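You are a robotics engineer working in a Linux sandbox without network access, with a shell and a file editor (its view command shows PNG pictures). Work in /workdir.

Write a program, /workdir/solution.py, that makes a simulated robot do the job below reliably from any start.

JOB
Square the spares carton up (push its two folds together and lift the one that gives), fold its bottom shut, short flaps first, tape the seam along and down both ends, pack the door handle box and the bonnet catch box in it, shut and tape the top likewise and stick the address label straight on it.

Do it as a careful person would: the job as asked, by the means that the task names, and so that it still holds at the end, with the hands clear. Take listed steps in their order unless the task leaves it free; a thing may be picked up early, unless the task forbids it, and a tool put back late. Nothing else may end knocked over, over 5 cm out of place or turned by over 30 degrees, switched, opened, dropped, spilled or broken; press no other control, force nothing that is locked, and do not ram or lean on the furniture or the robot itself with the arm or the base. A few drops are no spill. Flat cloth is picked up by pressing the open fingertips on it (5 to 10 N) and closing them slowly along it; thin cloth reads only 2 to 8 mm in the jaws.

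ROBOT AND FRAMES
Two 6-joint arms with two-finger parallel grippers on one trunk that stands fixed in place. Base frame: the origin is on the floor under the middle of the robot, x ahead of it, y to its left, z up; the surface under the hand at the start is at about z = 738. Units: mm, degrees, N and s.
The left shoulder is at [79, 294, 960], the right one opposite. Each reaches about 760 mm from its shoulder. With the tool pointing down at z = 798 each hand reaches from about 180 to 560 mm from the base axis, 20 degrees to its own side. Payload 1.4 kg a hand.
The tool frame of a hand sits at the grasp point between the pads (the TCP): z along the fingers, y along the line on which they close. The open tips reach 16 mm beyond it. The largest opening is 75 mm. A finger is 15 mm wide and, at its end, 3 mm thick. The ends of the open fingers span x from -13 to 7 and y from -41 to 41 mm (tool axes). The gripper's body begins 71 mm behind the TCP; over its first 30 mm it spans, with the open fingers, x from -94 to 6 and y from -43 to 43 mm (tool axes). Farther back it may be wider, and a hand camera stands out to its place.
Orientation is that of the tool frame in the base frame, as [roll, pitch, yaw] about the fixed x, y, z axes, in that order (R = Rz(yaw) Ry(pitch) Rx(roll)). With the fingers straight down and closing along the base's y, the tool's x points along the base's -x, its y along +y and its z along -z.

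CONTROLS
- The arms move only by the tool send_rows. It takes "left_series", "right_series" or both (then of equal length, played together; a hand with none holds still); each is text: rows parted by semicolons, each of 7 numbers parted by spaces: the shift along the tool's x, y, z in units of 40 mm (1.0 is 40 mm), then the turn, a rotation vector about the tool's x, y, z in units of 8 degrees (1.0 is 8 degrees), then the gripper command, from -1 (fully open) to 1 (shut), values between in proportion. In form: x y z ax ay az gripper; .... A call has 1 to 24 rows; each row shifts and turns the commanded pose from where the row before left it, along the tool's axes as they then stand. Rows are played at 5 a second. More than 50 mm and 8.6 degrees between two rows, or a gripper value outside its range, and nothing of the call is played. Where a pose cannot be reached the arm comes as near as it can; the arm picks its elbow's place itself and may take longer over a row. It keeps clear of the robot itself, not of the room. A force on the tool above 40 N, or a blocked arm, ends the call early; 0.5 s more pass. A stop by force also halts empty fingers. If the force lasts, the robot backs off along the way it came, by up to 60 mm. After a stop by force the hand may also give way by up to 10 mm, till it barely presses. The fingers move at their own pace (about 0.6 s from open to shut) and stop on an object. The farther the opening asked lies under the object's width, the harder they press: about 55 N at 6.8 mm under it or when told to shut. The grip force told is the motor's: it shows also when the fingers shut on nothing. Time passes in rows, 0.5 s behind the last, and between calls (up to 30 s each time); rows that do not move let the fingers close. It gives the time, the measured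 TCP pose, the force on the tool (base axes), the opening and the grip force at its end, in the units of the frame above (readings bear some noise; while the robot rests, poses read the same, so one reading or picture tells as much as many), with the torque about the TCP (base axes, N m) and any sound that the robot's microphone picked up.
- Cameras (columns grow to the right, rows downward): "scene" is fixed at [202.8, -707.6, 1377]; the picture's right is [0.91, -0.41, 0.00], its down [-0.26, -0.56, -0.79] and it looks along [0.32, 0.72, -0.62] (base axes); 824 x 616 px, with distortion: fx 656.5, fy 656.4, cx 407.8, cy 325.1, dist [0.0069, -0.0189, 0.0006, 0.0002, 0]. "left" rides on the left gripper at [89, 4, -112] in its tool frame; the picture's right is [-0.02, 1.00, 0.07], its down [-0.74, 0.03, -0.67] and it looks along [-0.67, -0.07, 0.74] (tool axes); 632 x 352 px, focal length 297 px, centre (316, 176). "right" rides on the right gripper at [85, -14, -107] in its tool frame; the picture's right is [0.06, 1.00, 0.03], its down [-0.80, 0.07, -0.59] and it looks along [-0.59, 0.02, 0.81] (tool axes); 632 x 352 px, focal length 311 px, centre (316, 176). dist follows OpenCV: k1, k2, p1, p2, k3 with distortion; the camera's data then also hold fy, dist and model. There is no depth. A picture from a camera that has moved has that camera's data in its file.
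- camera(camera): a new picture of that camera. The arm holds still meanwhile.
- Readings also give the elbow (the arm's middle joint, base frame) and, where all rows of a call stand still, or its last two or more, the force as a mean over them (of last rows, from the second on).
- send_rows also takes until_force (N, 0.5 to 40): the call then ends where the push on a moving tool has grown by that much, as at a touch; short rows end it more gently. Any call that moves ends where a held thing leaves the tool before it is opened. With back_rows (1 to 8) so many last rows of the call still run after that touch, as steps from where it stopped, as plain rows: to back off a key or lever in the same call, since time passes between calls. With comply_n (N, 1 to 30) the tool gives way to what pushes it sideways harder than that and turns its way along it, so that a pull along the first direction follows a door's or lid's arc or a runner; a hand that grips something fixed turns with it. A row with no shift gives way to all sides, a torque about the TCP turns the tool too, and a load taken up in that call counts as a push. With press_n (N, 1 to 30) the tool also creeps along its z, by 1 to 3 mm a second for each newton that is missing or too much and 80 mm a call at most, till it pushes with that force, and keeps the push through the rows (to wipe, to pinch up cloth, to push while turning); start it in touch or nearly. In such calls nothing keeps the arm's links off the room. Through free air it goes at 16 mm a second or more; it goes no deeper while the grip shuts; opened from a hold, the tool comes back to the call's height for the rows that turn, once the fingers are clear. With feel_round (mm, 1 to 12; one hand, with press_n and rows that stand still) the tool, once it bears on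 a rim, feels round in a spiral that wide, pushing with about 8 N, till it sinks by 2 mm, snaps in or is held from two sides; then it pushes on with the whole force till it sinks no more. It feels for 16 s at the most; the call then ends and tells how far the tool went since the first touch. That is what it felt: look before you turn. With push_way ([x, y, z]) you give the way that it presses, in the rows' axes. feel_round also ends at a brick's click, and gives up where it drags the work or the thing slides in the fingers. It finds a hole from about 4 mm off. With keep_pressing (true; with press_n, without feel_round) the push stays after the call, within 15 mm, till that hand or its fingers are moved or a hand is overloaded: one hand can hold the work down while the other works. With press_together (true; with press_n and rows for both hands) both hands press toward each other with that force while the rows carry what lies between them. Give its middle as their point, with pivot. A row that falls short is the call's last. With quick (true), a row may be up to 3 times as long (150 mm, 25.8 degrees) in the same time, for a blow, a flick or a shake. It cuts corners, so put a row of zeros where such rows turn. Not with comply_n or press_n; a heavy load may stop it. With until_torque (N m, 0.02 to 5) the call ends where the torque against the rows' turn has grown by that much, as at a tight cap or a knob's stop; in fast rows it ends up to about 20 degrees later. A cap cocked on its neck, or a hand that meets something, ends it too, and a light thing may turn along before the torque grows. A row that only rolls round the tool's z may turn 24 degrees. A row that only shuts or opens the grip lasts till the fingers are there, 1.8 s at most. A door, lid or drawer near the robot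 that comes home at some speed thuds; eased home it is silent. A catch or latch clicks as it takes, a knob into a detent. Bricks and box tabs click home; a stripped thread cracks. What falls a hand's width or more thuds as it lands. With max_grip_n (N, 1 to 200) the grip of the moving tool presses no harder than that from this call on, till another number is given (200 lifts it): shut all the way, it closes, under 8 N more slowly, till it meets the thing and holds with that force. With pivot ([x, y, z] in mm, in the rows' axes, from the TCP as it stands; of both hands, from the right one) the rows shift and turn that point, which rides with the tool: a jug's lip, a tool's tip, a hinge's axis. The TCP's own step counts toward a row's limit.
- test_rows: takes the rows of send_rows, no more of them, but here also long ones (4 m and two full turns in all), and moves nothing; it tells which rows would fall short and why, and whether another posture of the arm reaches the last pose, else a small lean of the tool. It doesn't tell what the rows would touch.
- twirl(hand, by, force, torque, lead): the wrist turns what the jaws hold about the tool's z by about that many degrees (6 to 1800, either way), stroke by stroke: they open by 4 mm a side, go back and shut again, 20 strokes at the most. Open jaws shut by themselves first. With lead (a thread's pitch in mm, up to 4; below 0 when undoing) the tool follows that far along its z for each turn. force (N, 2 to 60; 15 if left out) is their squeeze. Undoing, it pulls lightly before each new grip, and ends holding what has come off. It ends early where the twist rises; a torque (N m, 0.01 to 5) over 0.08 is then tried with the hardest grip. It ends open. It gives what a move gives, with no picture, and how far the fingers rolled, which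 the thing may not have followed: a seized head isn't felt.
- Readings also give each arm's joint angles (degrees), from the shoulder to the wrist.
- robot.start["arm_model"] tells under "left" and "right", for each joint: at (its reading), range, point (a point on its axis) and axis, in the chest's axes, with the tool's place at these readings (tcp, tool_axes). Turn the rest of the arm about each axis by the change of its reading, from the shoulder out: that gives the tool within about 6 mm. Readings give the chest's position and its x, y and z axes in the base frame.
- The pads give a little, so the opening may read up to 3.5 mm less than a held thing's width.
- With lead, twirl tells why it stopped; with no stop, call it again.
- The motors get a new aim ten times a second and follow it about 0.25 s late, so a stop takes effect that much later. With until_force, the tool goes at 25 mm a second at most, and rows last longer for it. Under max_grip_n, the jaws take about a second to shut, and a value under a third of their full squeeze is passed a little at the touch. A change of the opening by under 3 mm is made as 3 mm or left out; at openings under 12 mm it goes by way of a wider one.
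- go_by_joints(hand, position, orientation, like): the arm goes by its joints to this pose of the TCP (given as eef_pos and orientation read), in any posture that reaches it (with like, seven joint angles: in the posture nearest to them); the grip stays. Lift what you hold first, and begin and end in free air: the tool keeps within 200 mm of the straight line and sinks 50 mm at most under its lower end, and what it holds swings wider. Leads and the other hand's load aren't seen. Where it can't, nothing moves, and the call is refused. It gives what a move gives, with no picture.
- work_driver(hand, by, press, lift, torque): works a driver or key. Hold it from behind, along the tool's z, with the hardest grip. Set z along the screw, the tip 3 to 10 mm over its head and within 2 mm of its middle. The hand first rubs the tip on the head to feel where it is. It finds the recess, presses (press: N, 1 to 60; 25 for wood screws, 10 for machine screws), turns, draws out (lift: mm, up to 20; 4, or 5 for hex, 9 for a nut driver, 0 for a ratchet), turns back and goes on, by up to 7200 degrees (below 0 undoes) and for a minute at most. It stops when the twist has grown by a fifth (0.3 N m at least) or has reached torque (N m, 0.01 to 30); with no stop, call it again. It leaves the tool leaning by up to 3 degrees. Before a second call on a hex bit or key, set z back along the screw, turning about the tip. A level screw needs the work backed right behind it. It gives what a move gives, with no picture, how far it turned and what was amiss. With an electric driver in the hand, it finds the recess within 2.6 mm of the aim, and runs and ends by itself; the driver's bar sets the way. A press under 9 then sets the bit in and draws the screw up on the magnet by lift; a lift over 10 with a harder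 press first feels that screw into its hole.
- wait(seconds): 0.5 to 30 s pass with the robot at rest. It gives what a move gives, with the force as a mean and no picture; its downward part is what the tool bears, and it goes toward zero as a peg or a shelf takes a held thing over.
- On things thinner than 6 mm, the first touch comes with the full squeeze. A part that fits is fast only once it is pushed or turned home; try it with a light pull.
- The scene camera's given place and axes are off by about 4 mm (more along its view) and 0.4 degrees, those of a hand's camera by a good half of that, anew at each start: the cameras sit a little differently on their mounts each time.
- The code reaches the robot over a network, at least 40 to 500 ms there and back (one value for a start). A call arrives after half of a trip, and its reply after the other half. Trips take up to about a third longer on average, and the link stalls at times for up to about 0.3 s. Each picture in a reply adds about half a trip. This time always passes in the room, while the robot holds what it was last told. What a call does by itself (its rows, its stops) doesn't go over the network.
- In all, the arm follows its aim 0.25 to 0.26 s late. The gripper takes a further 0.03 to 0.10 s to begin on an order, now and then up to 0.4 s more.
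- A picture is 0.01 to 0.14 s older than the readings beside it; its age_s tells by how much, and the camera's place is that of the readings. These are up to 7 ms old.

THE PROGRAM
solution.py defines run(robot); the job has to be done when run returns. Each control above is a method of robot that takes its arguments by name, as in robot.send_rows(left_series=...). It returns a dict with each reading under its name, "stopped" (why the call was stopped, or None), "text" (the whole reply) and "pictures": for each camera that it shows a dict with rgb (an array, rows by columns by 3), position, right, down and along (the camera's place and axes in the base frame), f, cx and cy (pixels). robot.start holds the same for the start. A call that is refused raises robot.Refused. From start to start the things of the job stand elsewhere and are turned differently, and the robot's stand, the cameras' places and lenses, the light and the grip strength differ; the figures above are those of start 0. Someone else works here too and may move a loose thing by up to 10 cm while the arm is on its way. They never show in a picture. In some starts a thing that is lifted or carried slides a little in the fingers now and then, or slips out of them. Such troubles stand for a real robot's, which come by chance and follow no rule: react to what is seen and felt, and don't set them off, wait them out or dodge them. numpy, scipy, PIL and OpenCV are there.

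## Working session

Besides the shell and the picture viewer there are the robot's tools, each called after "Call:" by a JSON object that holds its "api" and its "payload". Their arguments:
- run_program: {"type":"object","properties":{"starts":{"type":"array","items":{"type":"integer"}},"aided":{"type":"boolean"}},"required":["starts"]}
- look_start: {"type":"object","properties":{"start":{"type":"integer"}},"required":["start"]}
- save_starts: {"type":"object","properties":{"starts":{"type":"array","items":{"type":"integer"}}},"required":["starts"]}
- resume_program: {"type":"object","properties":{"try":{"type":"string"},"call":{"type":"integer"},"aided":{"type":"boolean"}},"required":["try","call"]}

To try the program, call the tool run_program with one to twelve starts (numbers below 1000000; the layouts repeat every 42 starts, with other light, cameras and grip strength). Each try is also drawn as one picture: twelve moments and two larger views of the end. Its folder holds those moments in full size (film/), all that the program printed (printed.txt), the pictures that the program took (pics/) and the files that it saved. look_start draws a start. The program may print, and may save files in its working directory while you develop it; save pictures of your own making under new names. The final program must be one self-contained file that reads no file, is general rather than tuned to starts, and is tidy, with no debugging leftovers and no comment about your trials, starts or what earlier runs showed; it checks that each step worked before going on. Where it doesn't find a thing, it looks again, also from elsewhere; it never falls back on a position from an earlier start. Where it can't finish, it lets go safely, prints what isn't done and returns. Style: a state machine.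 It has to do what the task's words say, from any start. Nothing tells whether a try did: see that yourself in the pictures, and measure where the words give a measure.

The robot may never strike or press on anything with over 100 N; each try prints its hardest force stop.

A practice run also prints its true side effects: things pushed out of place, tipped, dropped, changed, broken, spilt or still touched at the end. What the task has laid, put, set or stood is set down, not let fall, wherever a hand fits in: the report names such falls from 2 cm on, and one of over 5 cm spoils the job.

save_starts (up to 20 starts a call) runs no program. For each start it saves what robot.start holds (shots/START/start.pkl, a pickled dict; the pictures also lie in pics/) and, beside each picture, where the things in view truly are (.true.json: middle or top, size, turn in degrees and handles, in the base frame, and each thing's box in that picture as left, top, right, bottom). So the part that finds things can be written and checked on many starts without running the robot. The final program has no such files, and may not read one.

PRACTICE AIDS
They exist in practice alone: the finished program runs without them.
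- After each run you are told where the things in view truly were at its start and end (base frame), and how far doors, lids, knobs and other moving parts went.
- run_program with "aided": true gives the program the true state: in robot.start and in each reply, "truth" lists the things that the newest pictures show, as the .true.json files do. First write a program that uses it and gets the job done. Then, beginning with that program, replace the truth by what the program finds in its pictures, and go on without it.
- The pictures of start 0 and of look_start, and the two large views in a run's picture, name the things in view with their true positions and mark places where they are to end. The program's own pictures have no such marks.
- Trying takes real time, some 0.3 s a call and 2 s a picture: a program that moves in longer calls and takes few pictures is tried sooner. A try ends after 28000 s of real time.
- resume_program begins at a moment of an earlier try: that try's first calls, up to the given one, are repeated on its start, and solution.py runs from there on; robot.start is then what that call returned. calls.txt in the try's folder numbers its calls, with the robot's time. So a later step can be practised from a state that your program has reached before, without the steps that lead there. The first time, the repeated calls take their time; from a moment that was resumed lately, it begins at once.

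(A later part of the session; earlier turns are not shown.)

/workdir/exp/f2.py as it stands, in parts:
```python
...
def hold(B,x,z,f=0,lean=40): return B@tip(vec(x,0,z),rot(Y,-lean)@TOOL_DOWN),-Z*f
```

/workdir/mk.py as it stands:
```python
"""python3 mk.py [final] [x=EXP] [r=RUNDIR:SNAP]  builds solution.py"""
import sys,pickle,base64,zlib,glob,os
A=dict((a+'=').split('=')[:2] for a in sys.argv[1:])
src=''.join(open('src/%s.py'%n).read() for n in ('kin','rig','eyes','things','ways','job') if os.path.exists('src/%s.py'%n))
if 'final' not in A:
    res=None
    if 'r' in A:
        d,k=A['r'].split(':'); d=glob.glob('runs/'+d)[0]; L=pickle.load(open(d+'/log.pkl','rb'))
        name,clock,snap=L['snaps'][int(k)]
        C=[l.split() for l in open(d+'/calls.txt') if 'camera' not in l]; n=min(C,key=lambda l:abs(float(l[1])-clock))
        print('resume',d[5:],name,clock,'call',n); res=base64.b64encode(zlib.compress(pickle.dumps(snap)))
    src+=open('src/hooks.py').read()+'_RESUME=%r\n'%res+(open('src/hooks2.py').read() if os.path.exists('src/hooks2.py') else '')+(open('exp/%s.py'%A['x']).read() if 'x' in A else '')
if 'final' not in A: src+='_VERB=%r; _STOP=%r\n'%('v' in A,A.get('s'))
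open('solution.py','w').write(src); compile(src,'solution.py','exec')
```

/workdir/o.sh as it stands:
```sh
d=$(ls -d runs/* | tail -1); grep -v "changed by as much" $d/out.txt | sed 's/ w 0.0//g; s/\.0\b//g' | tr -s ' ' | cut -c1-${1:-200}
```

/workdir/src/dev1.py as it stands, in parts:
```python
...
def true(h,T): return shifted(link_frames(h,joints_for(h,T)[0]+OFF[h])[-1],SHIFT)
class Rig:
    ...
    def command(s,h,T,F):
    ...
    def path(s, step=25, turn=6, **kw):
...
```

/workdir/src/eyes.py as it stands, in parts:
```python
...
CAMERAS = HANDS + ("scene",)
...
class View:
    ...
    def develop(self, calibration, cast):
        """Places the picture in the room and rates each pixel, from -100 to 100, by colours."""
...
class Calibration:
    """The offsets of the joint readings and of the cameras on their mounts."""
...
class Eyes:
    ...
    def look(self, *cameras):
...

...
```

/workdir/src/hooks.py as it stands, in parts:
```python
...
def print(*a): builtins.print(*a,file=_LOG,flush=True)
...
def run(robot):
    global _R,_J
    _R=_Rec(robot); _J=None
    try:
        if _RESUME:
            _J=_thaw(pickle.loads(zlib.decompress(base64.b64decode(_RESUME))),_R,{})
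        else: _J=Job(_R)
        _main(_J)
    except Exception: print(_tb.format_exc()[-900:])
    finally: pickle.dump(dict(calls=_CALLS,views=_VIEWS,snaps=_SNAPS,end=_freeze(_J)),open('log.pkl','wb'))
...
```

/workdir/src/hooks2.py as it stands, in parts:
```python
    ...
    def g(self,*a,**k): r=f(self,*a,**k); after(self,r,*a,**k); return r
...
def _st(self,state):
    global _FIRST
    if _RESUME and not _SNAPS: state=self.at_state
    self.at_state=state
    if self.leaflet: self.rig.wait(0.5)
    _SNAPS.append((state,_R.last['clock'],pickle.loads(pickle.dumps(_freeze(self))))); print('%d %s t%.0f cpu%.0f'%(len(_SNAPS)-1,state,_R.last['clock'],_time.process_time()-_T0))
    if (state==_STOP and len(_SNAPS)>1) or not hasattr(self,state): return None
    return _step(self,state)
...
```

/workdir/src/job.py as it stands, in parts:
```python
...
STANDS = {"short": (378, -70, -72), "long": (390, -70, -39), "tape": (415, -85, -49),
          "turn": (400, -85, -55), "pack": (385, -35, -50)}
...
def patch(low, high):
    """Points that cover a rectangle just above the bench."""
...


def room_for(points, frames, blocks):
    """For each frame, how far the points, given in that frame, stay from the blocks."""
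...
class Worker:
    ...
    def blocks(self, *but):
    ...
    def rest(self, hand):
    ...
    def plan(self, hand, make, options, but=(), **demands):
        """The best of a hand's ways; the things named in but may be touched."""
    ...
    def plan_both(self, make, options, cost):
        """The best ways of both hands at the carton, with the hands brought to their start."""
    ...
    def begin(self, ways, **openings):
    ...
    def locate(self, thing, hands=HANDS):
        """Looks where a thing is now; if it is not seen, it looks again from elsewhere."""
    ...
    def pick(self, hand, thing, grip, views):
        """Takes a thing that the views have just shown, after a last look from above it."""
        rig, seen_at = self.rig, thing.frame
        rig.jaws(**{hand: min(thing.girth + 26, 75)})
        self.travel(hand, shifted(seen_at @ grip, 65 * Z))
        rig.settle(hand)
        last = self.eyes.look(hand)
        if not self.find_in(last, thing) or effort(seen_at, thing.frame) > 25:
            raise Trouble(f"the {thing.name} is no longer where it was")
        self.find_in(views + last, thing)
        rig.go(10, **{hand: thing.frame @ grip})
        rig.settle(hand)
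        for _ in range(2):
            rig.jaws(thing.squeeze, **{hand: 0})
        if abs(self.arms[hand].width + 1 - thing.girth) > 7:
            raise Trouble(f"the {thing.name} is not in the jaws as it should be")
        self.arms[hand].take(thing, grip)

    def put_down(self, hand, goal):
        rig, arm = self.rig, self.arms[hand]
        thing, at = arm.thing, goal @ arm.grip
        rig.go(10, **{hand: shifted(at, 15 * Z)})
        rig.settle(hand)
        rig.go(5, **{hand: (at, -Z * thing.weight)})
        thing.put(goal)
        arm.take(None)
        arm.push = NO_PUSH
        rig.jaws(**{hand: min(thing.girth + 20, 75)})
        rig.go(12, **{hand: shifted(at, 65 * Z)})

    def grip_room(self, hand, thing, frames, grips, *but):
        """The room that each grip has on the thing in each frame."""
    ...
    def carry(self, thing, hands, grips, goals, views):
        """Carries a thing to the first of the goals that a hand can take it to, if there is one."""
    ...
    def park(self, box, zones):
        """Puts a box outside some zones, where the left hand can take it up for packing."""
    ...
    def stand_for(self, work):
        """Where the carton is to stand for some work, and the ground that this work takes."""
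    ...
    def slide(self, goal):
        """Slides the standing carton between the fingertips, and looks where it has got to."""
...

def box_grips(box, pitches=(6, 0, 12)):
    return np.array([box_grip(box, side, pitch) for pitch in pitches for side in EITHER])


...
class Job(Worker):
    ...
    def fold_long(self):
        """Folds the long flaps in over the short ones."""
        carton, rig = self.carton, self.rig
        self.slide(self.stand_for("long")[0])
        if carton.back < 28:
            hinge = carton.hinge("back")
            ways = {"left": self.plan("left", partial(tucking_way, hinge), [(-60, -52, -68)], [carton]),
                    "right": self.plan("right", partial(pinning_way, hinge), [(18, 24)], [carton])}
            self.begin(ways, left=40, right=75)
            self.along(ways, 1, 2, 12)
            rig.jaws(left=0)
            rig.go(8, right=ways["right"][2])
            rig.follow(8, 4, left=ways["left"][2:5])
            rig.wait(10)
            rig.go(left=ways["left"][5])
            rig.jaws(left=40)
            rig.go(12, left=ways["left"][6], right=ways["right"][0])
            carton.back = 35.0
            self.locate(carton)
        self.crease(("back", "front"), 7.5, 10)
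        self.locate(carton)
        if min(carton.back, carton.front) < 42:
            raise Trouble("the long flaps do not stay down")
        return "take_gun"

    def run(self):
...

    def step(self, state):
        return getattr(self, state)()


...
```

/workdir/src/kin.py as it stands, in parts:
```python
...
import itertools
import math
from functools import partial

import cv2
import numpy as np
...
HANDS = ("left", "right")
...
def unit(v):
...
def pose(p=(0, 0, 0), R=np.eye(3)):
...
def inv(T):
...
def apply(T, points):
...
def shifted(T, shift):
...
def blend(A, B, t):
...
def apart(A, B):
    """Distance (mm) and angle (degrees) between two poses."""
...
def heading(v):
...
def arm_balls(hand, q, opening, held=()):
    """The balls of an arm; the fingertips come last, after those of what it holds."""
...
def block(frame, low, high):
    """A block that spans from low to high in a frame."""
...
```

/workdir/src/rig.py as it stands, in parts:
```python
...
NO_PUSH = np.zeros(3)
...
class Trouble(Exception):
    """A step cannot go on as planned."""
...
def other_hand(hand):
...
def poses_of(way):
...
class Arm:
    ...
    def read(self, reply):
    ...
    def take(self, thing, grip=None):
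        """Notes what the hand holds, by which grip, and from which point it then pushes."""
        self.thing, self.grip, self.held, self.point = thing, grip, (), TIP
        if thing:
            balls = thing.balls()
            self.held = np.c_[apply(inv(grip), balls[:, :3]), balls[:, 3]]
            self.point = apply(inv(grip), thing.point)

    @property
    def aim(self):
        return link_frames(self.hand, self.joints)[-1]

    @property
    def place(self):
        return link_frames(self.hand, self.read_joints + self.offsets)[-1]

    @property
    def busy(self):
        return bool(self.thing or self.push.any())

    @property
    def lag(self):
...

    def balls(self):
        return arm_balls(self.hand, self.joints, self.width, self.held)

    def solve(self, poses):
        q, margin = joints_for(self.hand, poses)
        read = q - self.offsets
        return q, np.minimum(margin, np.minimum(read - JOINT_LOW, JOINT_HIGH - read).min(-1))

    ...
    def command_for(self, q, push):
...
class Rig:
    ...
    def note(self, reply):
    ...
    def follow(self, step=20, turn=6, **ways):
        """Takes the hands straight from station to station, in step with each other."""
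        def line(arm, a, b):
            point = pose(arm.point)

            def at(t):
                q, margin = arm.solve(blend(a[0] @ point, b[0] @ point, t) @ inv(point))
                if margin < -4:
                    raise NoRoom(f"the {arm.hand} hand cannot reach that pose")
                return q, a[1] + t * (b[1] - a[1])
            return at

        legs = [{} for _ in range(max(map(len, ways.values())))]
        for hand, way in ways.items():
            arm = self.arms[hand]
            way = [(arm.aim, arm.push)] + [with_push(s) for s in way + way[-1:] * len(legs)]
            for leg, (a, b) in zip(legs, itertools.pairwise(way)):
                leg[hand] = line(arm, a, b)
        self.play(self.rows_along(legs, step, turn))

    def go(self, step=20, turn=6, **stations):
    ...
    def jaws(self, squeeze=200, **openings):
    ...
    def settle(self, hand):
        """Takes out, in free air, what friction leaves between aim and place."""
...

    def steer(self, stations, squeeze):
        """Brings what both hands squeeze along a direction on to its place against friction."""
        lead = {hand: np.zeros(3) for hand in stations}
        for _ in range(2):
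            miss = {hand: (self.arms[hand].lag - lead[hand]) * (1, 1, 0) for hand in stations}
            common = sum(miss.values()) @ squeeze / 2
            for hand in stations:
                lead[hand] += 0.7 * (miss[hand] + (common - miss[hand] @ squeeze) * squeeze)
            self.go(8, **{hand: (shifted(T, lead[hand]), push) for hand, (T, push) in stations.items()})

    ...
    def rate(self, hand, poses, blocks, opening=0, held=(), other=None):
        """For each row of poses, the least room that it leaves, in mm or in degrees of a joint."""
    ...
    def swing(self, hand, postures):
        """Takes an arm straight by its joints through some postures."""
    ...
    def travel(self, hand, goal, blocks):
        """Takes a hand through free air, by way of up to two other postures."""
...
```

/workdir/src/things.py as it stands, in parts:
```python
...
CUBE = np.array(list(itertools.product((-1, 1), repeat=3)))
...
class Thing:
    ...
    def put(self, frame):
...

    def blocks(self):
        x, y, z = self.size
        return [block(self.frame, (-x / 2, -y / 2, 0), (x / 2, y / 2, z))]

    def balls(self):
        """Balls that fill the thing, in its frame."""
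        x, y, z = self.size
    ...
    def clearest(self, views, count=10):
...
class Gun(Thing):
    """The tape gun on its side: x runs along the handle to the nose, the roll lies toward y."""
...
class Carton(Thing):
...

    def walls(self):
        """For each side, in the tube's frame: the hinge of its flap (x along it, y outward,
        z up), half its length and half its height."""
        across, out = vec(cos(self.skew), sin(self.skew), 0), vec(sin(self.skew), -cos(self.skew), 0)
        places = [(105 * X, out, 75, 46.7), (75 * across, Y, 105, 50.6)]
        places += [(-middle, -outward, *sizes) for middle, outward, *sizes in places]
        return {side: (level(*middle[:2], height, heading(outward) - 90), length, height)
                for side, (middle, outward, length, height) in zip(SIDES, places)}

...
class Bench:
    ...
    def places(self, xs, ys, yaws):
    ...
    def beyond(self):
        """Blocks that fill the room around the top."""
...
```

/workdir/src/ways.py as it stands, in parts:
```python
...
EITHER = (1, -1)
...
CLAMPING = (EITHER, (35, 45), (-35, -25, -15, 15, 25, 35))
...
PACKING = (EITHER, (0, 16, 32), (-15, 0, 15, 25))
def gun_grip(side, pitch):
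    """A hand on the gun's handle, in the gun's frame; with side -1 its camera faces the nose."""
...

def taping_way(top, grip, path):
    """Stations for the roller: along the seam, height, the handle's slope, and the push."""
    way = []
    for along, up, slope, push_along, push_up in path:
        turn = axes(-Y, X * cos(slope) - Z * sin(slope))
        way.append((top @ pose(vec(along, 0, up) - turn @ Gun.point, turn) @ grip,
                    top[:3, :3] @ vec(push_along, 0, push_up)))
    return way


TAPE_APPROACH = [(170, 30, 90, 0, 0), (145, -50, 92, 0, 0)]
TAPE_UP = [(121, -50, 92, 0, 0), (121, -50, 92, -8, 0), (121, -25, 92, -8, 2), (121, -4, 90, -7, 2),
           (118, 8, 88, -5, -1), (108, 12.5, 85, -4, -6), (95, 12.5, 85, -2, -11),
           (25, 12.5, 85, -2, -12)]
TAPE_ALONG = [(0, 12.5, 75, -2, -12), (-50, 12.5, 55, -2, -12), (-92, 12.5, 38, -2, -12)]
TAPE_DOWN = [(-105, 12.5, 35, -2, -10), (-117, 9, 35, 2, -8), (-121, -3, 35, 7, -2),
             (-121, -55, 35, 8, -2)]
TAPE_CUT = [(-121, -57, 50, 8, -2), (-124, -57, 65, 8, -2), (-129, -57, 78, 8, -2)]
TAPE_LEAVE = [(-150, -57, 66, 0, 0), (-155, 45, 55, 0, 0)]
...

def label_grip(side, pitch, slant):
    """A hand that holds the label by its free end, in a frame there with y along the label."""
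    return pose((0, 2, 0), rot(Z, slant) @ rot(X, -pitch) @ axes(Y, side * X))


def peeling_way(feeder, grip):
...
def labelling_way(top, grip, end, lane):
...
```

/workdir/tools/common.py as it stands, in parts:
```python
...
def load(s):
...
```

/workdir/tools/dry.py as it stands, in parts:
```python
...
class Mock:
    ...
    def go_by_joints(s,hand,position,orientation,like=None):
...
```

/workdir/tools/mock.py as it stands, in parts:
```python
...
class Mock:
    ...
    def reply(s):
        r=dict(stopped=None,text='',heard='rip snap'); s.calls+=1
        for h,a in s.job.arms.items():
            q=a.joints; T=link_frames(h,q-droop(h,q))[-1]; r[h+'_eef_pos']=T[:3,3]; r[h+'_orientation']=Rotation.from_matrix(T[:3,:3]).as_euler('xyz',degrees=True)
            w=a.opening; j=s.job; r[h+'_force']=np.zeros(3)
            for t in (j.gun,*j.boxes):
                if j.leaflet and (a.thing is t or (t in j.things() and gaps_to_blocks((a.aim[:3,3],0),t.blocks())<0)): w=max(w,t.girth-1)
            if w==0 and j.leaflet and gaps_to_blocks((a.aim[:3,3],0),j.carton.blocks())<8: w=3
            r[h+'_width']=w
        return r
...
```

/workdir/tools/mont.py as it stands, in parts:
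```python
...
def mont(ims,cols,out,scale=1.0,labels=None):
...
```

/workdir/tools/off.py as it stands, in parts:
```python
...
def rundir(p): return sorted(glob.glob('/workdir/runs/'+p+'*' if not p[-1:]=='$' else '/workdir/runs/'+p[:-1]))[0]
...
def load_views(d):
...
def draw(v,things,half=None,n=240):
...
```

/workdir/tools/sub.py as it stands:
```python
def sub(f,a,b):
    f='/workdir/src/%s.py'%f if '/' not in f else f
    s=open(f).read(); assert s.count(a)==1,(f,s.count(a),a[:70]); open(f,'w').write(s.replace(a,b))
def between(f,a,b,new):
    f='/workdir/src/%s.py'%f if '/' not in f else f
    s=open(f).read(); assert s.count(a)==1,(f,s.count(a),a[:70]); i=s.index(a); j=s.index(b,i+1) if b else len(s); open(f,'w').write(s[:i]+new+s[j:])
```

```bash
cd /workdir && python3 - <<'E'
exec(open('/workdir/tools/sub.py').read())
sub('things','''    def balls(self):
        return np.array([(26 + 30''','''    def blocks(self):
        return [block(self.frame, (-154, -28, 0), (0, -6, 44)), block(self.frame, (-30, -48, 0), (82, 62, 58)),
                block(self.frame, (82, -63, 0), (154, 20, 58))]

    def balls(self):
        return np.array([(26 + 30''')
E
time python3 tools/mock.py 13 v; python3 - <<'E'
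exec(open('/workdir/tools/off.py').read())
d=rundir('049'); L,V=load_views(d); S=L['snaps'][2][2]; g=Gun(); vars(g).update(S['gun'])
cal=Calibration(); vars(cal).update(S['eyes']['calibration'])
for v in V: v.develop(cal,S['eyes']['casts'][v.camera])
W=g.clearest(V,3); g.parts=lambda:[(apply(inv(g.frame)@f,CUBE*h),'') for f,h in g.blocks()]
mont([draw(v,[g],190,420) for v in W],3,'v/a.png')
E
```

```text
lay_out 5
   choose left (20, 0) [38.6]
   choose right (10, 0) [48.9]
lay_out 59
square 63
   choose left (-1, 48, 15) [23.4]
   choose right (1, 39, -15) [10.6]
stand_up 112
   choose left (-1, -35) [30.]
13 FAIL stand_up 4 Trouble('the flap is not in the jaws') stand_up:435
real	0m4.699s
user	0m4.651s
sys	0m0.224s
```

View /workdir/v/a.png

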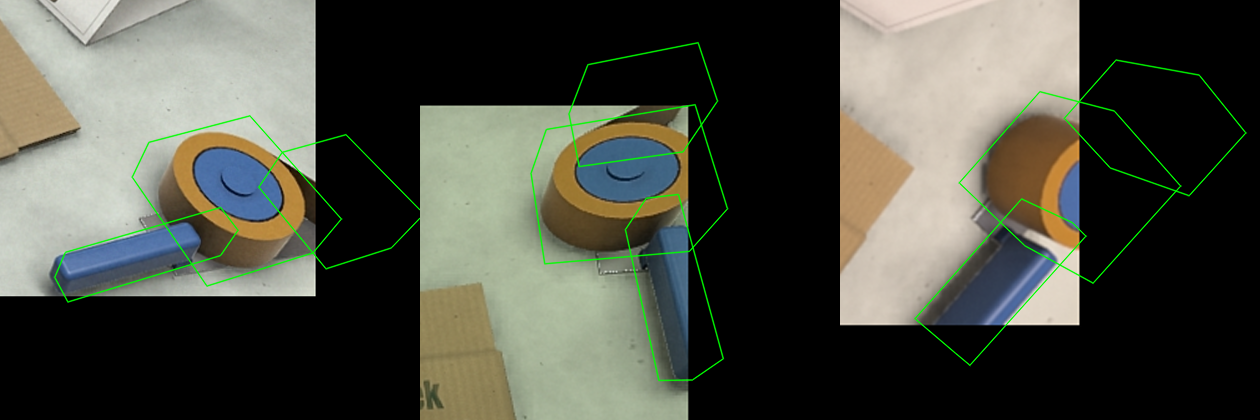

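```bash
cd /workdir && sed -i 's/j.carton.blocks())<8/j.carton.blocks())<25/' tools/mock.py && (python3 tools/mock.py '*range(21)' > /tmp/o1 & python3 tools/mock.py '*range(21,42)' > /tmp/o2; wait; cat /tmp/o1 /tmp/o2); python3 mk.py v
```

```text
0 ok take_gun t315 calls 123 pics 30 cpu 7 lay_outs 2
1 ok take_gun t373 calls 159 pics 34 cpu 15 lay_outs 2
21 FAIL lay_out 1 Trouble('the door handle box could not be moved') lay_out:382 park:228
22 FAIL lay_out 1 Trouble('the door handle box could not be moved') lay_out:382 park:228
23 ok take_gun t352 calls 142 pics 32 cpu 15 lay_outs 2Traceback (most recent call last):
  File "/workdir/tools/mock.py", line 49, in <module>
    m,j=make(k); state='lay_out'; t0=time.time(); seq=[]
        ~~~~^^^
  File "/workdir/tools/mock.py", line 29, in make
    A=layout(k%42); j.bench=A['bench']; j.carton=A['carton']; j.boxes=[A['door'],A['bonnet']]; j.feeder=A.get('feeder') or Feeder(); j.gun=A.get('gun') or Gun(); j.leaflet=A.get('leaflet') or object.__new__(Leaflet)
                                                 ~^^^^^^^^^^
KeyError: 'carton'
Traceback (most recent call last):
  File "/workdir/tools/mock.py", line 49, in <module>
    m,j=make(k); state='lay_out'; t0=time.time(); seq=[]
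        ~~~~^^^
  File "/workdir/tools/mock.py", line 29, in make
    A=layout(k%42); j.bench=A['bench']; j.carton=A['carton']; j.boxes=[A['door'],A['bonnet']]; j.feeder=A.get('feeder') or Feeder(); j.gun=A.get('gun') or Gun(); j.leaflet=A.get('leaflet') or object.__new__(Leaflet)
                                                 ~^^^^^^^^^^
KeyError: 'carton'
```

```bash
cd /workdir && python3 mk.py v r='049*':2
```

```text
resume 049_start13 lay_out 196.2 call ['143', '196.2', 's', 'wait']
```

Call:
{"api": "resume_program", "payload": {"try": "049_start13", "call": 143, "aided": true}}

```text
start 13: the program ran to its end; ended at 218 s after 14 calls; force stops 0; side effects: none; picture: runs/050_start13/film.png
truly, at the start (base frame, mm): spares carton middle [394.0, -155.0, 740.0], turned -100.0 degrees; door handle box middle [347.0, 103.0, 755.0], turned -130.0 degrees; spares carton inside top [350.0, -148.0, 817.0], turned -100.0 degrees; bonnet catch box middle [358.0, 258.0, 756.0], turned 29.0 degrees; address label middle [545.0, 205.0, 814.0], turned -101.0 degrees; spares carton left bottom flap middle [316.0, -111.0, 747.0], turned to 0.0 degrees (shut 90.0, open 0.0); spares carton front bottom flap middle [307.0, -140.0, 740.0], turned to 0.0 degrees (shut 90.0, open 0.0); label feeder middle [571.0, 199.0, 776.0], turned -101.0 degrees; spares carton left wall middle [399.0, -126.0, 747.0], turned to 2.0 degrees (shut 90.0, open 0.0); spares carton back bottom flap middle [281.0, -288.0, 749.0], turned to 0.0 degrees (shut 90.0, open 0.0); spares carton right bottom flap middle [280.0, -318.0, 743.0], turned to -0.0 degrees (shut 90.0, open 0.0); spares carton back wall middle [368.0, -303.0, 749.0], turned to 178.0 degrees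 (shut 90.0, open 0.0); spares carton left top flap middle [483.0, -140.0, 747.0], turned to 0.0 degrees (shut 90.0, open 0.0); spares carton front top flap middle [482.0, -171.0, 740.0], turned to 0.0 degrees (shut 90.0, open 0.0); spares carton right wall middle [363.0, -333.0, 743.0], turned to 2.0 degrees (shut 90.0, open 0.0); spares carton back top flap middle [456.0, -318.0, 749.0], turned to 0.0 degrees (shut 90.0, open 0.0)
truly, at the end (base frame, mm): spares carton middle [394.0, -155.0, 740.0], turned -100.0 degrees; door handle box middle [345.0, 105.0, 755.0], turned -131.0 degrees; spares carton inside top [350.0, -148.0, 817.0], turned -100.0 degrees; bonnet catch box middle [358.0, 258.0, 756.0], turned 29.0 degrees; address label middle [545.0, 205.0, 814.0], turned -101.0 degrees; spares carton left bottom flap middle [316.0, -111.0, 747.0], turned to 0.0 degrees (shut 90.0, open 0.0); spares carton left wall middle [399.0, -126.0, 747.0], turned to 2.0 degrees (shut 90.0, open 0.0); label feeder middle [571.0, 199.0, 776.0], turned -101.0 degrees; spares carton front bottom flap middle [307.0, -140.0, 740.0], turned to 0.0 degrees (shut 90.0, open 0.0); spares carton left top flap middle [483.0, -140.0, 747.0], turned to 0.0 degrees (shut 90.0, open 0.0); spares carton back bottom flap middle [281.0, -288.0, 749.0], turned to 0.0 degrees (shut 90.0, open 0.0); spares carton front top flap middle [482.0, -171.0, 740.0], turned to 0.0 degrees (shut 90.0, open 0.0); spares carton right bottom flap middle [280.0, -318.0, 743.0], turned to -0.0 degrees (shut 90.0, open 0.0); spares carton back wall middle [368.0, -303.0, 749.0], turned to 178.0 degrees (shut 90.0, open 0.0); spares carton right wall middle [363.0, -333.0, 743.0], turned to 2.0 degrees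 (shut 90.0, open 0.0); spares carton back top flap middle [456.0, -318.0, 749.0], turned to 0.0 degrees (shut 90.0, open 0.0)
truly, parts that move: spares carton left bottom flap turns from 90 (shut) to 0 (open) degrees: 0 at the start, 0 to 0 on the way, 0 at the end; spares carton front bottom flap turns from 90 (shut) to 0 (open) degrees: 0 at the start, 0 to 0 on the way, 0 at the end; spares carton left wall turns from 90 (shut) to 0 (open) degrees: 2 at the start, 2 to 2 on the way, 2 at the end; spares carton back bottom flap turns from 90 (shut) to 0 (open) degrees: 0 at the start, 0 to 0 on the way, 0 at the end; spares carton right bottom flap turns from 90 (shut) to 0 (open) degrees: -0 at the start, -0 to -0 on the way, -0 at the end; spares carton back wall turns from 90 (shut) to 0 (open) degrees: 178 at the start, 178 to 178 on the way, 178 at the end; spares carton left top flap turns from 90 (shut) to 0 (open) degrees: 0 at the start, 0 to 0 on the way, 0 at the end; spares carton front top flap turns from 90 (shut) to 0 (open) degrees: 0 at the start, 0 to 0 on the way, 0 at the end
```

```bash
cd /workdir && sh o.sh
```

```text
0 lay_out t197 cpu0
 see door h #1 (334 103 -128) err [-1 -4 0] 0.2 0.31
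 t207 l [-315 -92 76] lag [ 0 -1 0] w70 
 see door h #2 (331 104 -129) err [-4 -3 0] -0.2 0.43
 see door h #2 (331 105 -129) err [-4 -2 0] -0.3 0.39
 t211 l [-315 -94 12] lag [-1 -1 0] w70 
 t212 l [-316 -95 11] lag [ 0 -1 0] w70 
TROUBLE come_home stopped in row 7 (left hand): the held thing left the tool; the commanded pose is now the measured one
 File "solution.py", line 1587, in carry
 self.rig.go(8, **{hand: shifted(arm.aim, thing.lift * Z)})
 ~~~~~~~~~~~^^^^^^^^^^^^^^^^^^^^^^^^^^^^^^^^^^^^^^^^^^^^^^^
 File "solution.py", line 404, in go
 self.follow(step, turn, **{hand: [station] for hand, station in stations.items()})
 ~~~~~~~~~~~^^^^^^^^^^^^^^^^^^^^^^^^^^^^^^^^^^^^^^^^^^^^^^^^^^^^^^^^^^^^^^^^^^^^^^^
 File "solution.py", line 1979, in g
 def g(self,*a,**k): r=f(self,*a,**k); after(self,r,*a,**k); return r
 ~^^^^^^^^^^^^^
 File "solution.py", line 401, in follow
 self.play(self.rows_along(legs, step, turn))
 ~~~~~~~~~^^^^^^^^^^^^^^^^^^^^^^^^^^^^^^^^^^^
 File "solution.py", line 354, in play
 raise Trouble(reply["stopped"] or "a pose was out of reach")
<run_path>.Trouble: stopped in row 7 (left hand): the held thing left the tool; the commanded pose is now the measured one
```

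```bash
cd /workdir && cat > c.sh <<'E'
# sh c.sh SLICE [name-part] [run]: calls of the last run
d=$(ls -d runs/${3}* | tail -1); python3 - $d "$@" <<'P'
import pickle,sys
L=pickle.load(open(sys.argv[1]+'/log.pkl','rb')); C=list(enumerate(L['calls']))
s=sys.argv[2]
if s[0]=='t': a,b=map(float,s[1:].split(':')); C=[c for c in C if a<=c[1][2].get('clock',-1)<=b]
else: C=eval('C['+s+']')
R=lambda v:' '.join('%.0f'%x for x in v)
for i,(n,k,r) in C:
    H=[h for h in('left','right') if h+'_series' in k]
    print(i+1,n[:4],r.get('clock',''),*['%s%d (%s) F(%s) w%s g%.0f'%(h[0],k[h+'_series'].count(';')+1,R(r[h+'_eef_pos']),R(r[h+'_force']),r[h+'_width'],r[h+'_grasp_force']) for h in H],r.get('heard') or '',(r.get('stopped') or '')[:50],*['| %s %s %s %s'%(R(t['centre']),t.get('yaw',''),t.get('tilt',''),t.get('now','')) for t in r.get('truth') or [] if len(sys.argv)>3 and sys.argv[3] and sys.argv[3] in t['name']])
P
E
sh c.sh 6: door; python3 - <<'E'
exec(open('/workdir/tools/sub.py').read())
sub('hooks',"except Exception: print(_tb.format_exc()[-900:])","except Exception as e: print('CRASH',repr(e)[:200],' '.join('%s:%d'%(f.name,f.lineno) for f in _tb.extract_tb(e.__traceback__)[3:]))")
E
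```

```text
7 send 206.9 l1 (345 85 826) F(-0 -0 1) w69.9 g0   | 347 103 755 -130.0 0 
8 wait 208.0   | 347 103 755 -130.0 0 
9 came    | 347 103 755 -130.0 0 
10 send 210.6 l7 (343 84 761) F(-2 1 1) w69.9 g0   | 347 103 755 -130.0 0 
11 send 211.5 l1 (343 86 761) F(1 -0 -0) w69.9 g0   | 347 103 755 -130.0 0 
12 send 214.4 l1 (343 86 760) F(-0 0 0) w41.1 g16   | 347 103 755 -130.0 0 
13 send 215.2 l1 (343 86 760) F(0 -0 -0) w41.1 g16   | 347 103 755 -130.0 0 
14 send 218.4 l8 (344 86 814) F(0 1 -0) w13.0 g0  stopped in row 7 (left hand): the held thing left  | 345 105 755 -131.0 0 
```

```bash
cd /workdir && ls runs/050_start13/film; python3 - <<'E'
import sys,glob,cv2
sys.path.insert(0,'tools')
from mont import mont
fs=sorted(glob.glob('runs/050_start13/film/*'))[-4:]
mont([cv2.imread(f) for f in fs],4,'v/a.png',0.5)
E
```

```text
00_0s.png
01_18s.png
02_29s.png
03_47s.png
04_61s.png
05_80s.png
06_97s.png
07_117s.png
08_134s.png
09_160s.png
10_196s.png
11_218s.png
```

View /workdir/v/a.png

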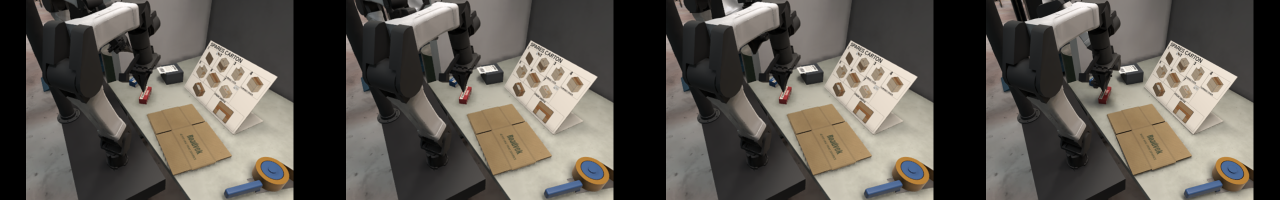

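```bash
cd /workdir && cat exp/e33.py | cut -c1-260; python3 - <<'E'
import json,glob
for s in (0,1,2,3,5,13):
  for f in glob.glob('/workdir/shots/%d/pics/*scene*.true.json'%s):
    for t in json.load(open(f))['things']:
        if 'label' in t['name'] or 'gun' in t['name']: print(s,t['name'],t['size'],t['centre'],t['yaw'])
E
```

```text
def lab(g,tag,B,*cams):
    if cams: g.truth(cams[0]); T0=g.T; [g.pic(c) for c in cams[1:]]
    else: T0=g.truth()
    t=T0.get('address label')
    print(tag,'t',g.r['clock'],'w',g.r['left_width'],t and (apply(inv(B),t['centre']).round(),t['size'],t['yaw'],t['tilt'],t['foot_top_z']),'FL',np.round(g.r['left_force']),[n for n in T0 if 'label' in n and n not in KNOWN])
def main(g):
    g.truth('scene'); B,H=hinges(g); B=shifted(B,Z*3.4); print(B[:3,3],heading(B[:3,0])); h='left'
    L=pose((545,205,813.7),rot(Z,-101))
    def A(s,back=0,up=0): return L@pose((0,-57+2-back,up),rot(X,-22)@axes(Y,X*s))
    def P(s,x,z,tilt): return B@pose((x,35,z),rot(Y,tilt)@axes(X,-Y*s))@pose((0,0,-16))
    feeder=block(L,(-60,-33,-76),(60,85,0))
    s,=choose(h,lambda s:[A(s,45,15),A(s),P(s,-39,60,25),P(s,-39,6,25)],[(1,-1)],room(g)+[feeder],30)
    g.grip={'left':30,'right':0}
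    RR=B[:3,:3]@rot(Y,20)@TOOL_DOWN
    def Q(x,z,f=0,s=1,y=35): return B@tip(vec(x,y,z),rot(X,25)@rot(Y,10)@axes(-Z,Y*s)),-Z*f
    q,=choose('right',lambda s:[Q(x,z,0,s) for x in (-50,50) for z in (0,50)],[(1,-1)],room(g))
    travel(g,'right',Q(100,60,0,q)[0],room(g)+[full(B,5)])
    travel(g,h,A(s,45,15),room(g)+[full(B,5),feeder]); lab(g,'before',B,'left')
    g.go(left=A(s,25),step=8); e=A(s,25)[:3,3]-g.at(h)[:3,3]; print(e); g.go(left=shifted(A(s,25),e)); g.go(left=shifted(A(s),e),step=6); lab(g,'in',B,'left','scene')
    g.jaws(left=0); lab(g,'grip',B,'left')
    for b,u in ((10,3),(30,12),(50,35),(70,90)): g.go(left=shifted(A(s,b,u),e),step=6); lab(g,(b,u),B,*(('left','scene') if b in(30,70) else ()))
    travel(g,h,P(s,-39,90,10),room(g)+[full(B,5),feeder],held=[(0,0,60,45),(0,0,100,45)]); lab(g,'over',B,'left','scene','right')
    for z,t in ((60,25),(40,25),(25,25),(12,25),(6,25)): g.go(left=P(s,-39,z,t),step=5); lab(g,z,B,*(('left','scene') if z in(40,6) else ()))
    g.path(right=[Q(40,30,0,q),Q(40,0,0,q),Q(40,0,8,q)],step=10); lab(g,'press',B,'left')
    g.go(right=Q(0,0,8,q),step=6); lab(g,'wipe',B)
    g.jaws(left=10); lab(g,'open',B,'left'); g.go(left=P(s,-75,8,25),step=5); lab(g,'out',B,'left','scene')
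    g.go(left=P(s,-150,60,25)); g.go(right=Q(-52,0,8,q),step=6); lab(g,'wipe',B)
    g.path(right=[Q(-52,30,0,q),Q(60,60,0,q)]); lab(g,'end',B,'left','scene','right'); g.state('')
0 address label [76.0, 114.0, 0.0] [599.0, 128.0, 813.0] -85.0
1 address label [76.0, 114.0, 0.0] [583.0, 36.0, 813.0] -76.0
2 address label [76.0, 114.0, 0.0] [522.0, 197.0, 820.0] -101.0
2 label feeder [120.0, 118.0, 75.0] [548.0, 192.0, 783.0] -101.0
3 address label [76.0, 114.0, 0.0] [490.0, 152.0, 812.0] -86.0
3 label feeder [120.0, 118.0, 75.0] [516.0, 154.0, 775.0] -86.0
5 address label [76.0, 114.0, 0.0] [542.0, 123.0, 816.0] -60.0
5 label feeder [120.0, 118.0, 75.0] [565.0, 136.0, 778.0] -60.0
5 blue tape gun [307.0, 125.0, 58.0] [560.0, -498.0, 769.0] 24.0
13 address label [76.0, 114.0, 0.0] [545.0, 205.0, 814.0] -101.0
13 label feeder [120.0, 118.0, 75.0] [571.0, 199.0, 776.0] -101.0
```

```bash
cd /workdir && python3 - <<'E'
exec(open('/workdir/tools/sub.py').read())
sub('kin','import math\n','import math\nfrom collections import Counter\nfrom contextlib import suppress\n')
sub('rig','''    def steer(self''','''    def realign(self, hand):
        """Makes the robot's commanded pose agree with the one that is kept here."""
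        arm = self.arms[hand]
        arm.command = arm.command_for(arm.joints, NO_PUSH)
        turn = Rotation.from_matrix(arm.command[:3, :3]).as_euler("xyz", degrees=True)
        with suppress(self.robot.Refused):
            self.note(self.robot.go_by_joints(hand=hand, position=arm.command[:3, 3].tolist(),
                                              orientation=turn.tolist()))

    def steer(self''')
sub('rig','''        arm.command = arm.command_for(arm.joints, NO_PUSH)
        turn =''','''        turn =''')
sub('rig','''    @property
    def lag(self''','''    @property
    def holds(self):
        return bool(self.thing) and abs(self.width + 1 - self.thing.girth) < 7

    @property
    def lag(self''')
sub('job','''        if abs(self.arms[hand].width + 1 - thing.girth) > 7:
            raise Trouble(f"the {thing.name} is not in the jaws as it should be")
        self.arms[hand].take(thing, grip)
''','''        self.arms[hand].take(thing, grip)
        if self.arms[hand].holds:
            rig.go(8, **{hand: shifted(thing.frame @ grip, thing.lift * Z)})
        if not self.arms[hand].holds:
            raise Trouble(f"the {thing.name} is not in the jaws as it should be")
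''')
sub('job','''        thing, at = arm.thing, goal @ arm.grip
''','''        thing, at = arm.thing, goal @ arm.grip
        if arm.aim[2, 3] > at[2, 3] + 30:
            self.travel(hand, shifted(at, 60 * Z))
''')
sub('job','''                    arm = self.arms[hand]
                    self.rig.go(8, **{hand: shifted(arm.aim, thing.lift * Z)})
                    if thing is not self.gun:
                        self.travel(hand, shifted(goal @ arm.grip, thing.lift * Z))
''','')
sub('job','''

def box_grips(''','''
    def shift_gun(self, goals, views):
        """Turns the gun, just off the bench, to the nearest of some poses."""
        gun, outline = self.gun, patch((-154, -63), (154, 62))
        others = self.blocks(gun)
        least = min(10, room_for(outline, gun.frame, others) - 5)
        goals = [goal for goal in sorted(goals, key=partial(effort, gun.frame))[:200] if all(
            room_for(outline, blend(gun.frame, goal, t), others) > least for t in np.linspace(0, .9, 8))]
        if not self.carry(gun, ["right"], np.array([gun_grip(1, p) for p in (15, 25, 35, 5)]), goals, views):
            raise Trouble("there is no room to turn the tape gun")

    def back_off(self):
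        """Eases all pushes, draws the hands clear and sets down what they still hold."""
        rig = self.rig
        for hand, arm in self.arms.items():
            if arm.thing and not arm.holds:
                below = arm.place @ inv(arm.grip)
                arm.thing.put(self.bench.at(*below[:2, 3], heading(below[:3, 0])))
                arm.take(None)
            with suppress(Trouble):
                rig.swing(hand, [arm.read_joints + arm.offsets])
                if not arm.thing and arm.width > arm.opening + 1:
                    rig.jaws(**{hand: min(arm.width + 15, 75)})
            ways = np.array([[shifted(arm.aim, 70 * unit(up * Z - back * arm.aim[:3, 2]))]
                             for up, back in ((0, 1), (1, 1), (1, 0))])
            room = rig.rate(hand, ways, self.room(), arm.width, arm.held,
                            self.arms[other_hand(hand)].balls())
            with suppress(Trouble):
                rig.go(10, **{hand: ways[room.argmax(), 0]})
            rig.realign(hand)
        for hand, arm in self.arms.items():
            if arm.thing:
                self.put_down(hand, arm.thing.frame)


def box_grips(''')
between('job','        return "take_gun"\n','    def step(self, state)','''        return "ready_gun"

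    def ready_gun(self):
        """Places the carton for taping, and the gun so that it can be taken for that."""
        gun, grips = self.gun, TAPING_GRIP[None]
        self.slide(self.stand_for("tape")[0])
        if self.grip_room("right", gun, gun.frame, grips) > 6:
            return "tape"
        views = self.locate(gun, ["right"])
        goals = self.bench.places(range(240, 520, 20), range(-700, -340, 20), range(-30, 100, 5))
        zones = [block(self.stand_for(work)[0], (-200, -170, 0), (200, 135, 100)) for work in STANDS]
        goals = goals[room_for(patch((-100, -63), (154, 62)), goals, zones + self.bench.beyond()) > 0]
        self.shift_gun(goals[self.grip_room("right", gun, goals, grips)[:, 0] > 12], views)
        self.locate(gun, ["right"])
        return "ready_gun"

    def tape(self):
        """Holds the flaps shut and tapes up the far end, along the seam and down the near end."""
        carton, rig, gun_hand = self.carton, self.rig, self.arms["right"]

        def roll(path, step=8):
            rig.follow(step, 4, right=taping_way(carton.top, gun_hand.grip, path))

        self.pick("right", self.gun, TAPING_GRIP, self.locate(self.gun, ["right"]))
        rig.go(12, right=shifted(gun_hand.aim, 70 * Z))
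        self.locate(carton, ["left"])
        shut = {"left": self.plan("left", partial(shutting_way, carton.top), [(40, 34, 28)], [carton],
                                  opening=70)}
        self.begin(shut, left=70)
        self.along(shut, 1, 5)
        if self.arms["left"].lag[2] < -14:
            raise Trouble("the flaps do not shut")
        ajar, carton.back, carton.front = carton.back, 90.0, 90.0
        self.travel("right", taping_way(carton.top, gun_hand.grip, TAPE_APPROACH)[0])
        self.eyes.look(*CAMERAS)
        roll(TAPE_APPROACH, 12)
        rig.sounds = ""
        roll(TAPE_UP)
        self.eyes.look(*CAMERAS)
        if "rip" not in rig.sounds:
            carton.back = carton.front = ajar
            raise Trouble("the tape did not take")
        self.along(shut, 5, None, 12)
        self.rest("left")
        roll(TAPE_ALONG)
        press = {"left": self.plan("left", partial(pressing_way, carton.top, (5, 15), 22), PRESSING,
                                   [carton], other=gun_hand.balls())}
        self.begin(press)
        self.along(press, 1, None)
        self.eyes.look(*CAMERAS)
        roll(TAPE_DOWN, 6)
        roll(TAPE_CUT)
        roll(TAPE_LEAVE, 10)
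        rig.follow(12, left=press["left"][::-1])
        self.rest("left")
        self.put_down("right", self.gun.frame)
        return "check_tape"

    def check_tape(self):
        self.locate(self.carton)
        return "label" if self.packed else "turn"

    def turn(self):
        """Turns the carton over on to its taped bottom."""
        carton = self.carton
        self.slide(self.stand_for("turn")[0])
        ways = self.plan_both(partial(turning_way, carton), CLAMPING,
                              lambda hand, side, tilt, lean: abs(abs(lean) - 30) / 2)
        self.begin(ways)
        self.along(ways, 1, 8)
        self.along(ways, 8, None)
        carton.put(carton.frame @ pose(30 * Y))
        carton.lower = 90
        carton.right = carton.back = carton.left = carton.front = 0.0
        self.locate(carton)
        return "pack"

    def pack(self):
        """Puts the next box into the carton."""
        carton, rig, box = self.carton, self.rig, self.boxes[len(self.packed)]
        stand, ground = self.stand_for("pack")
        self.slide(stand)
        self.rest("right")
        views, grips = self.locate(box, ["left"]), box_grips(box)
        room = np.minimum(self.grip_room("left", box, box.frame, grips), 7)
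        if room.max() < 2:
            self.park(box, [ground])
            return "pack"
        way = self.plan("left", partial(packing_way, carton, box, EITHER[len(self.packed)]), PACKING,
                        [carton], cost=lambda end, pitch, lean: (pitch + abs(lean)) / 3, opening=box.girth)
        self.pick("left", box, grips[room.argmax()], views)
        self.travel("left", way[0])
        rig.settle("left")
        rig.follow(10, 5, left=way[1:])
        box.put(way[-1] @ inv(self.arms["left"].grip))
        self.arms["left"].take(None)
        rig.jaws(left=self.arms["left"].width + 10)
        rig.follow(12, 5, left=way[::-1])
        self.packed.append(box)
        self.locate(carton)
        return "pack" if len(self.packed) < len(self.boxes) else "fold_short"

    def label(self):
        """Peels the label off the feeder, lays it along the seam and presses it on."""
        carton, rig, feeder = self.carton, self.rig, self.feeder
        self.locate(feeder, ["left"])
        self.rest("right")

        def make(side, pitch, slant):
            grip = label_grip(side, pitch, slant)
            return peeling_way(feeder, grip) + labelling_way(carton.top, grip, 1, 1)

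        way = self.plan("left", make, (EITHER, (22, 30), (0, -20, 20, -35, 35)), opening=20,
                        cost=lambda side, pitch, slant: pitch + abs(slant) / 2)
        self.begin({"left": way}, left=30)
        rig.go(8, left=way[1])
        rig.settle("left")
        rig.go(6, left=way[2])
        rig.jaws(left=0)
        rig.follow(6, left=way[3:7])
        self.arms["left"].held = [(0, 0, 60, 45), (0, 0, 100, 45)]
        self.eyes.look("left")
        self.travel("left", way[7])
        rig.settle("left")
        rig.follow(5, left=way[8:10])
        self.arms["left"].held = ()
        for along, across in ((40, 35), (0, 35), (-45, 35)):
            dab = {"right": self.plan("right", partial(pressing_way, carton.top, (along, across), 8),
                                      PRESSING, [carton], other=self.arms["left"].balls())}
            self.begin(dab)
            self.along(dab, 1, None)
            if along == 40:
                rig.jaws(left=10)
                rig.go(5, left=way[10])
                self.rest("left")
            rig.follow(12, right=dab["right"][::-1])
        self.locate(carton)
        return "clear"

    def clear(self):
        """Puts the gun back as it was found and takes the hands away."""
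        views = self.locate(self.gun, ["right"])
        if np.any(np.array(apart(self.gun.frame, self.gun_place)) > (25, 12)):
            self.shift_gun([self.gun_place], views)
            return "clear"
        for hand in HANDS:
            self.rest(hand)
        return None

    def run(self):
        state, visits = "come_home", Counter()
        while state:
            visits[state, len(self.packed)] += 1
            try:
                state = self.step(state)
            except Trouble as trouble:
                print("TROUBLE", state, trouble)
                if "left the tool" not in str(trouble) or max(visits.values()) > 4:
                    raise
                self.back_off()

''')
sub('ways','''def taping_way(''','''TAPING_GRIP = gun_grip(-1, 34)


def taping_way(''')
sub('ways','''def label_grip(''','''PRESSING = (range(0, 360, 20), (25, 35, 45), (0, 90, 180, 270))


def label_grip(''')
sub('things','''    def walls(self)''','''    @property
    def top(self):
        return self.tube @ pose(54 * Z)

    def walls(self)''')
s=open('src/hooks2.py').read()
s=s.replace("    if _RESUME and not _SNAPS: state=self.at_state\n","    if _RESUME and state=='come_home': state=self.at_state\n")
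open('src/hooks2.py','w').write(s)
E
grep -n "press\|choose" exp/e27.py exp/e26.py | cut -c1-250 | head; python3 tools/mock.py 13 v
```

```text
exp/e27.py:20:    g.go(**both(0,0,4,0),step=8); g.go(**both(0,0,4,7)); g.show('press'); g.state('press','scene')
lay_out 5
   choose left (20, 0) [38.6]
   choose right (10, 0) [48.9]
lay_out 59
square 63
   choose left (-1, 48, 15) [23.4]
   choose right (1, 39, -15) [10.6]
stand_up 112
   choose left (-1, -35) [30.]
fold_short 142
   choose left (-1, 35, 0) [44.9]
   choose right (1, 35, 10) [17.2]
   choose left (-1, 16) [36.8]
   choose right (1, 16) [14.6]
fold_long 214
   choose left (1, 35, -25) [13.]
   choose right (1, 35, 35) [24.9]
   choose left (-60,) [34.4]
   choose right (18,) [15.5]
   choose left (-1, 35, -25) [24.9]
   choose right (1, 35, 0) [33.8]
ready_gun 337
   choose left (1, 35, -25) [36.1]
   choose right (1, 35, 35) [24.9]
ready_gun 389
tape 389
   choose left (40,) [51.5]
   choose left (20, 45, 90) [-1.3]
check_tape 497
turn 507
   choose left (1, 35, -25) [39.3]
   choose right (1, 35, 25) [14.3]
   choose left (-1, 35, 25) [44.5]
   choose right (1, 35, 25) [35.]
pack 558
   choose left (-1, 35, 25) [38.4]
   choose right (1, 35, 25) [40.4]
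   choose left (1, 16, 0) [14.5]
pack 618
pack 646
   choose left (1, 16, 0) [14.1]
fold_short 688
   choose left (-1, 35, 25) [38.4]
   choose right (1, 35, 25) [42.4]
   choose left (-1, 35, 0) [47.9]
   choose right (1, 35, 0) [16.4]
   choose left (-1, 16) [45.6]
   choose right (1, 16) [30.1]
fold_long 779
   choose left (-1, 35, 25) [30.1]
   choose right (1, 35, 25) [12.9]
   choose left (-60,) [20.3]
   choose right (18,) [32.5]
   choose left (-1, 35, -15) [11.9]
   choose right (1, 35, 0) [24.4]
ready_gun 894
   choose left (1, 35, 25) [17.4]
   choose right (1, 35, 25) [12.9]
tape 919
   choose left (40,) [57.6]
   choose left (40, 45, 270) [2.7]
check_tape 1023
label 1031
   choose left (1, 30, 20) [6.6]
   choose right (100, 25, 180) [24.1]
   choose right (80, 25, 90) [13.3]
   choose right (80, 25, 270) [11.5]
clear 1108
clear 1133
13 ok None t1144 calls 520 pics 121 cpu 37 lay_outs 2
```

```bash
cd /workdir && python3 - <<'E'
exec(open('/workdir/tools/sub.py').read())
sub('rig','''    def solve(self, poses)''','''    def sweeps(self, way):
        """The balls of the arm at all stations of a way."""
        centres, radii = arm_balls(self.hand, self.solve(poses_of(way))[0], self.width, self.held)
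        return centres.reshape(-1, 3), np.tile(radii, len(way))

    def solve(self, poses)''')
sub('job','''                                   [carton], other=gun_hand.balls())}''','''                                   [carton], other=gun_hand.sweeps(stations(TAPE_DOWN + TAPE_CUT)))}''')
sub('job','''        def roll(path, step=8):
            rig.follow(step, 4, right=taping_way(carton.top, gun_hand.grip, path))
''','''        def stations(path):
            return taping_way(carton.top, gun_hand.grip, path)

        def roll(path, step=8):
            rig.follow(step, 4, right=stations(path))
''')
sub('job','taping_way(carton.top, gun_hand.grip, TAPE_APPROACH)[0]','stations(TAPE_APPROACH)[0]')
sub('job','(5, 15), 22)','(15, 15), 22)')
E
python3 tools/mock.py 13 v | grep -A2 ^tape; python3 mk.py v r='049*':2
```

```text
tape 389
   choose left (40,) [51.5]
13 FAIL tape 9 NoRoom('the left hand has no room for that') tape:569 plan:93 ch:46 choose:258
resume 049_start13 lay_out 196.2 call ['143', '196.2', 's', 'wait']
```

Call:
{"api": "resume_program", "payload": {"try": "049_start13", "call": 143, "aided": true}}

```text
start 13: the program ran to its end; ended at 719 s after 274 calls; force stops 0; side effects: parcel gun is still touched; picture: runs/051_start13/film.png
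truly, at the start (base frame, mm): spares carton middle [394.0, -155.0, 740.0], turned -100.0 degrees; door handle box middle [347.0, 103.0, 755.0], turned -130.0 degrees; spares carton inside top [350.0, -148.0, 817.0], turned -100.0 degrees; bonnet catch box middle [358.0, 258.0, 756.0], turned 29.0 degrees; address label middle [545.0, 205.0, 814.0], turned -101.0 degrees; spares carton left bottom flap middle [316.0, -111.0, 747.0], turned to 0.0 degrees (shut 90.0, open 0.0); spares carton front bottom flap middle [307.0, -140.0, 740.0], turned to 0.0 degrees (shut 90.0, open 0.0); label feeder middle [571.0, 199.0, 776.0], turned -101.0 degrees; spares carton left wall middle [399.0, -126.0, 747.0], turned to 2.0 degrees (shut 90.0, open 0.0); spares carton back bottom flap middle [281.0, -288.0, 749.0], turned to 0.0 degrees (shut 90.0, open 0.0); spares carton right bottom flap middle [280.0, -318.0, 743.0], turned to -0.0 degrees (shut 90.0, open 0.0); spares carton back wall middle [368.0, -303.0, 749.0], turned to 178.0 degrees (shut 90.0, open 0.0); spares carton left top flap middle [483.0, -140.0, 747.0], turned to 0.0 degrees (shut 90.0, open 0.0); spares carton front top flap middle [482.0, -171.0, 740.0], turned to 0.0 degrees (shut 90.0, open 0.0); spares carton right wall middle [363.0, -333.0, 743.0], turned to 2.0 degrees (shut 90.0, open 0.0); spares carton back top flap middle [456.0, -318.0, 749.0], turned to 0.0 degrees (shut 90.0, open 0.0)
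truly, at the end (base frame, mm): spares carton middle [353.0, -123.0, 877.0], turned -50.0 degrees; door handle box middle [335.0, 118.0, 755.0], turned -142.0 degrees; spares carton inside top [408.0, -69.0, 921.0], turned -50.0 degrees; bonnet catch box middle [358.0, 258.0, 756.0], turned 29.0 degrees; address label middle [545.0, 205.0, 814.0], turned -101.0 degrees; blue tape gun middle [305.0, 55.0, 1062.0], turned -51.0 degrees; spares carton left bottom flap middle [365.0, -20.0, 914.0], turned to 90.2 degrees (shut 90.0, open 0.0); spares carton left wall middle [346.0, 5.0, 863.0], turned to 87.5 degrees (shut 90.0, open 0.0); spares carton front bottom flap middle [378.0, -93.0, 927.0], turned to 90.3 degrees (shut 90.0, open 0.0); spares carton back bottom flap middle [441.0, -48.0, 928.0], turned to 90.3 degrees (shut 90.0, open 0.0); spares carton back wall middle [475.0, -29.0, 877.0], turned to 92.5 degrees (shut 90.0, open 0.0); spares carton right bottom flap middle [455.0, -122.0, 932.0], turned to 91.0 degrees (shut 90.0, open 0.0); spares carton left top flap middle [353.0, -4.0, 779.0], turned to -0.0 degrees (shut 90.0, open 0.0); spares carton right wall middle [482.0, -157.0, 892.0], turned to 87.5 degrees (shut 90.0, open 0.0); spares carton front top flap middle [361.0, -132.0, 789.0], turned to 0.9 degrees (shut 90.0, open 0.0); spares carton right top flap middle [489.0, -166.0, 807.0], turned to 0.0 degrees (shut 90.0, open 0.0)
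truly, parts that move: spares carton left bottom flap turns from 90 (shut) to 0 (open) degrees: 0 at the start, 0 to 148 on the way, 90.2 at the end; spares carton front bottom flap turns from 90 (shut) to 0 (open) degrees: 0 at the start, -15.1 to 90.4 on the way, 90.3 at the end; spares carton left wall turns from 90 (shut) to 0 (open) degrees: 2 at the start, 2 to 135 on the way, 87.5 at the end; spares carton back bottom flap turns from 90 (shut) to 0 (open) degrees: 0 at the start, -17.6 to 90.3 on the way, 90.3 at the end; spares carton right bottom flap turns from 90 (shut) to 0 (open) degrees: -0 at the start, -0 to 150.2 on the way, 91 at the end; spares carton back wall turns from 90 (shut) to 0 (open) degrees: 178 at the start, 45 to 178 on the way, 92.5 at the end; spares carton left top flap turns from 90 (shut) to 0 (open) degrees: 0 at the start, 0 to 0 on the way, -0 at the end; spares carton front top flap turns from 90 (shut) to 0 (open) degrees: 0 at the start, -1.4 to 6.1 on the way, 0.9 at the end
```

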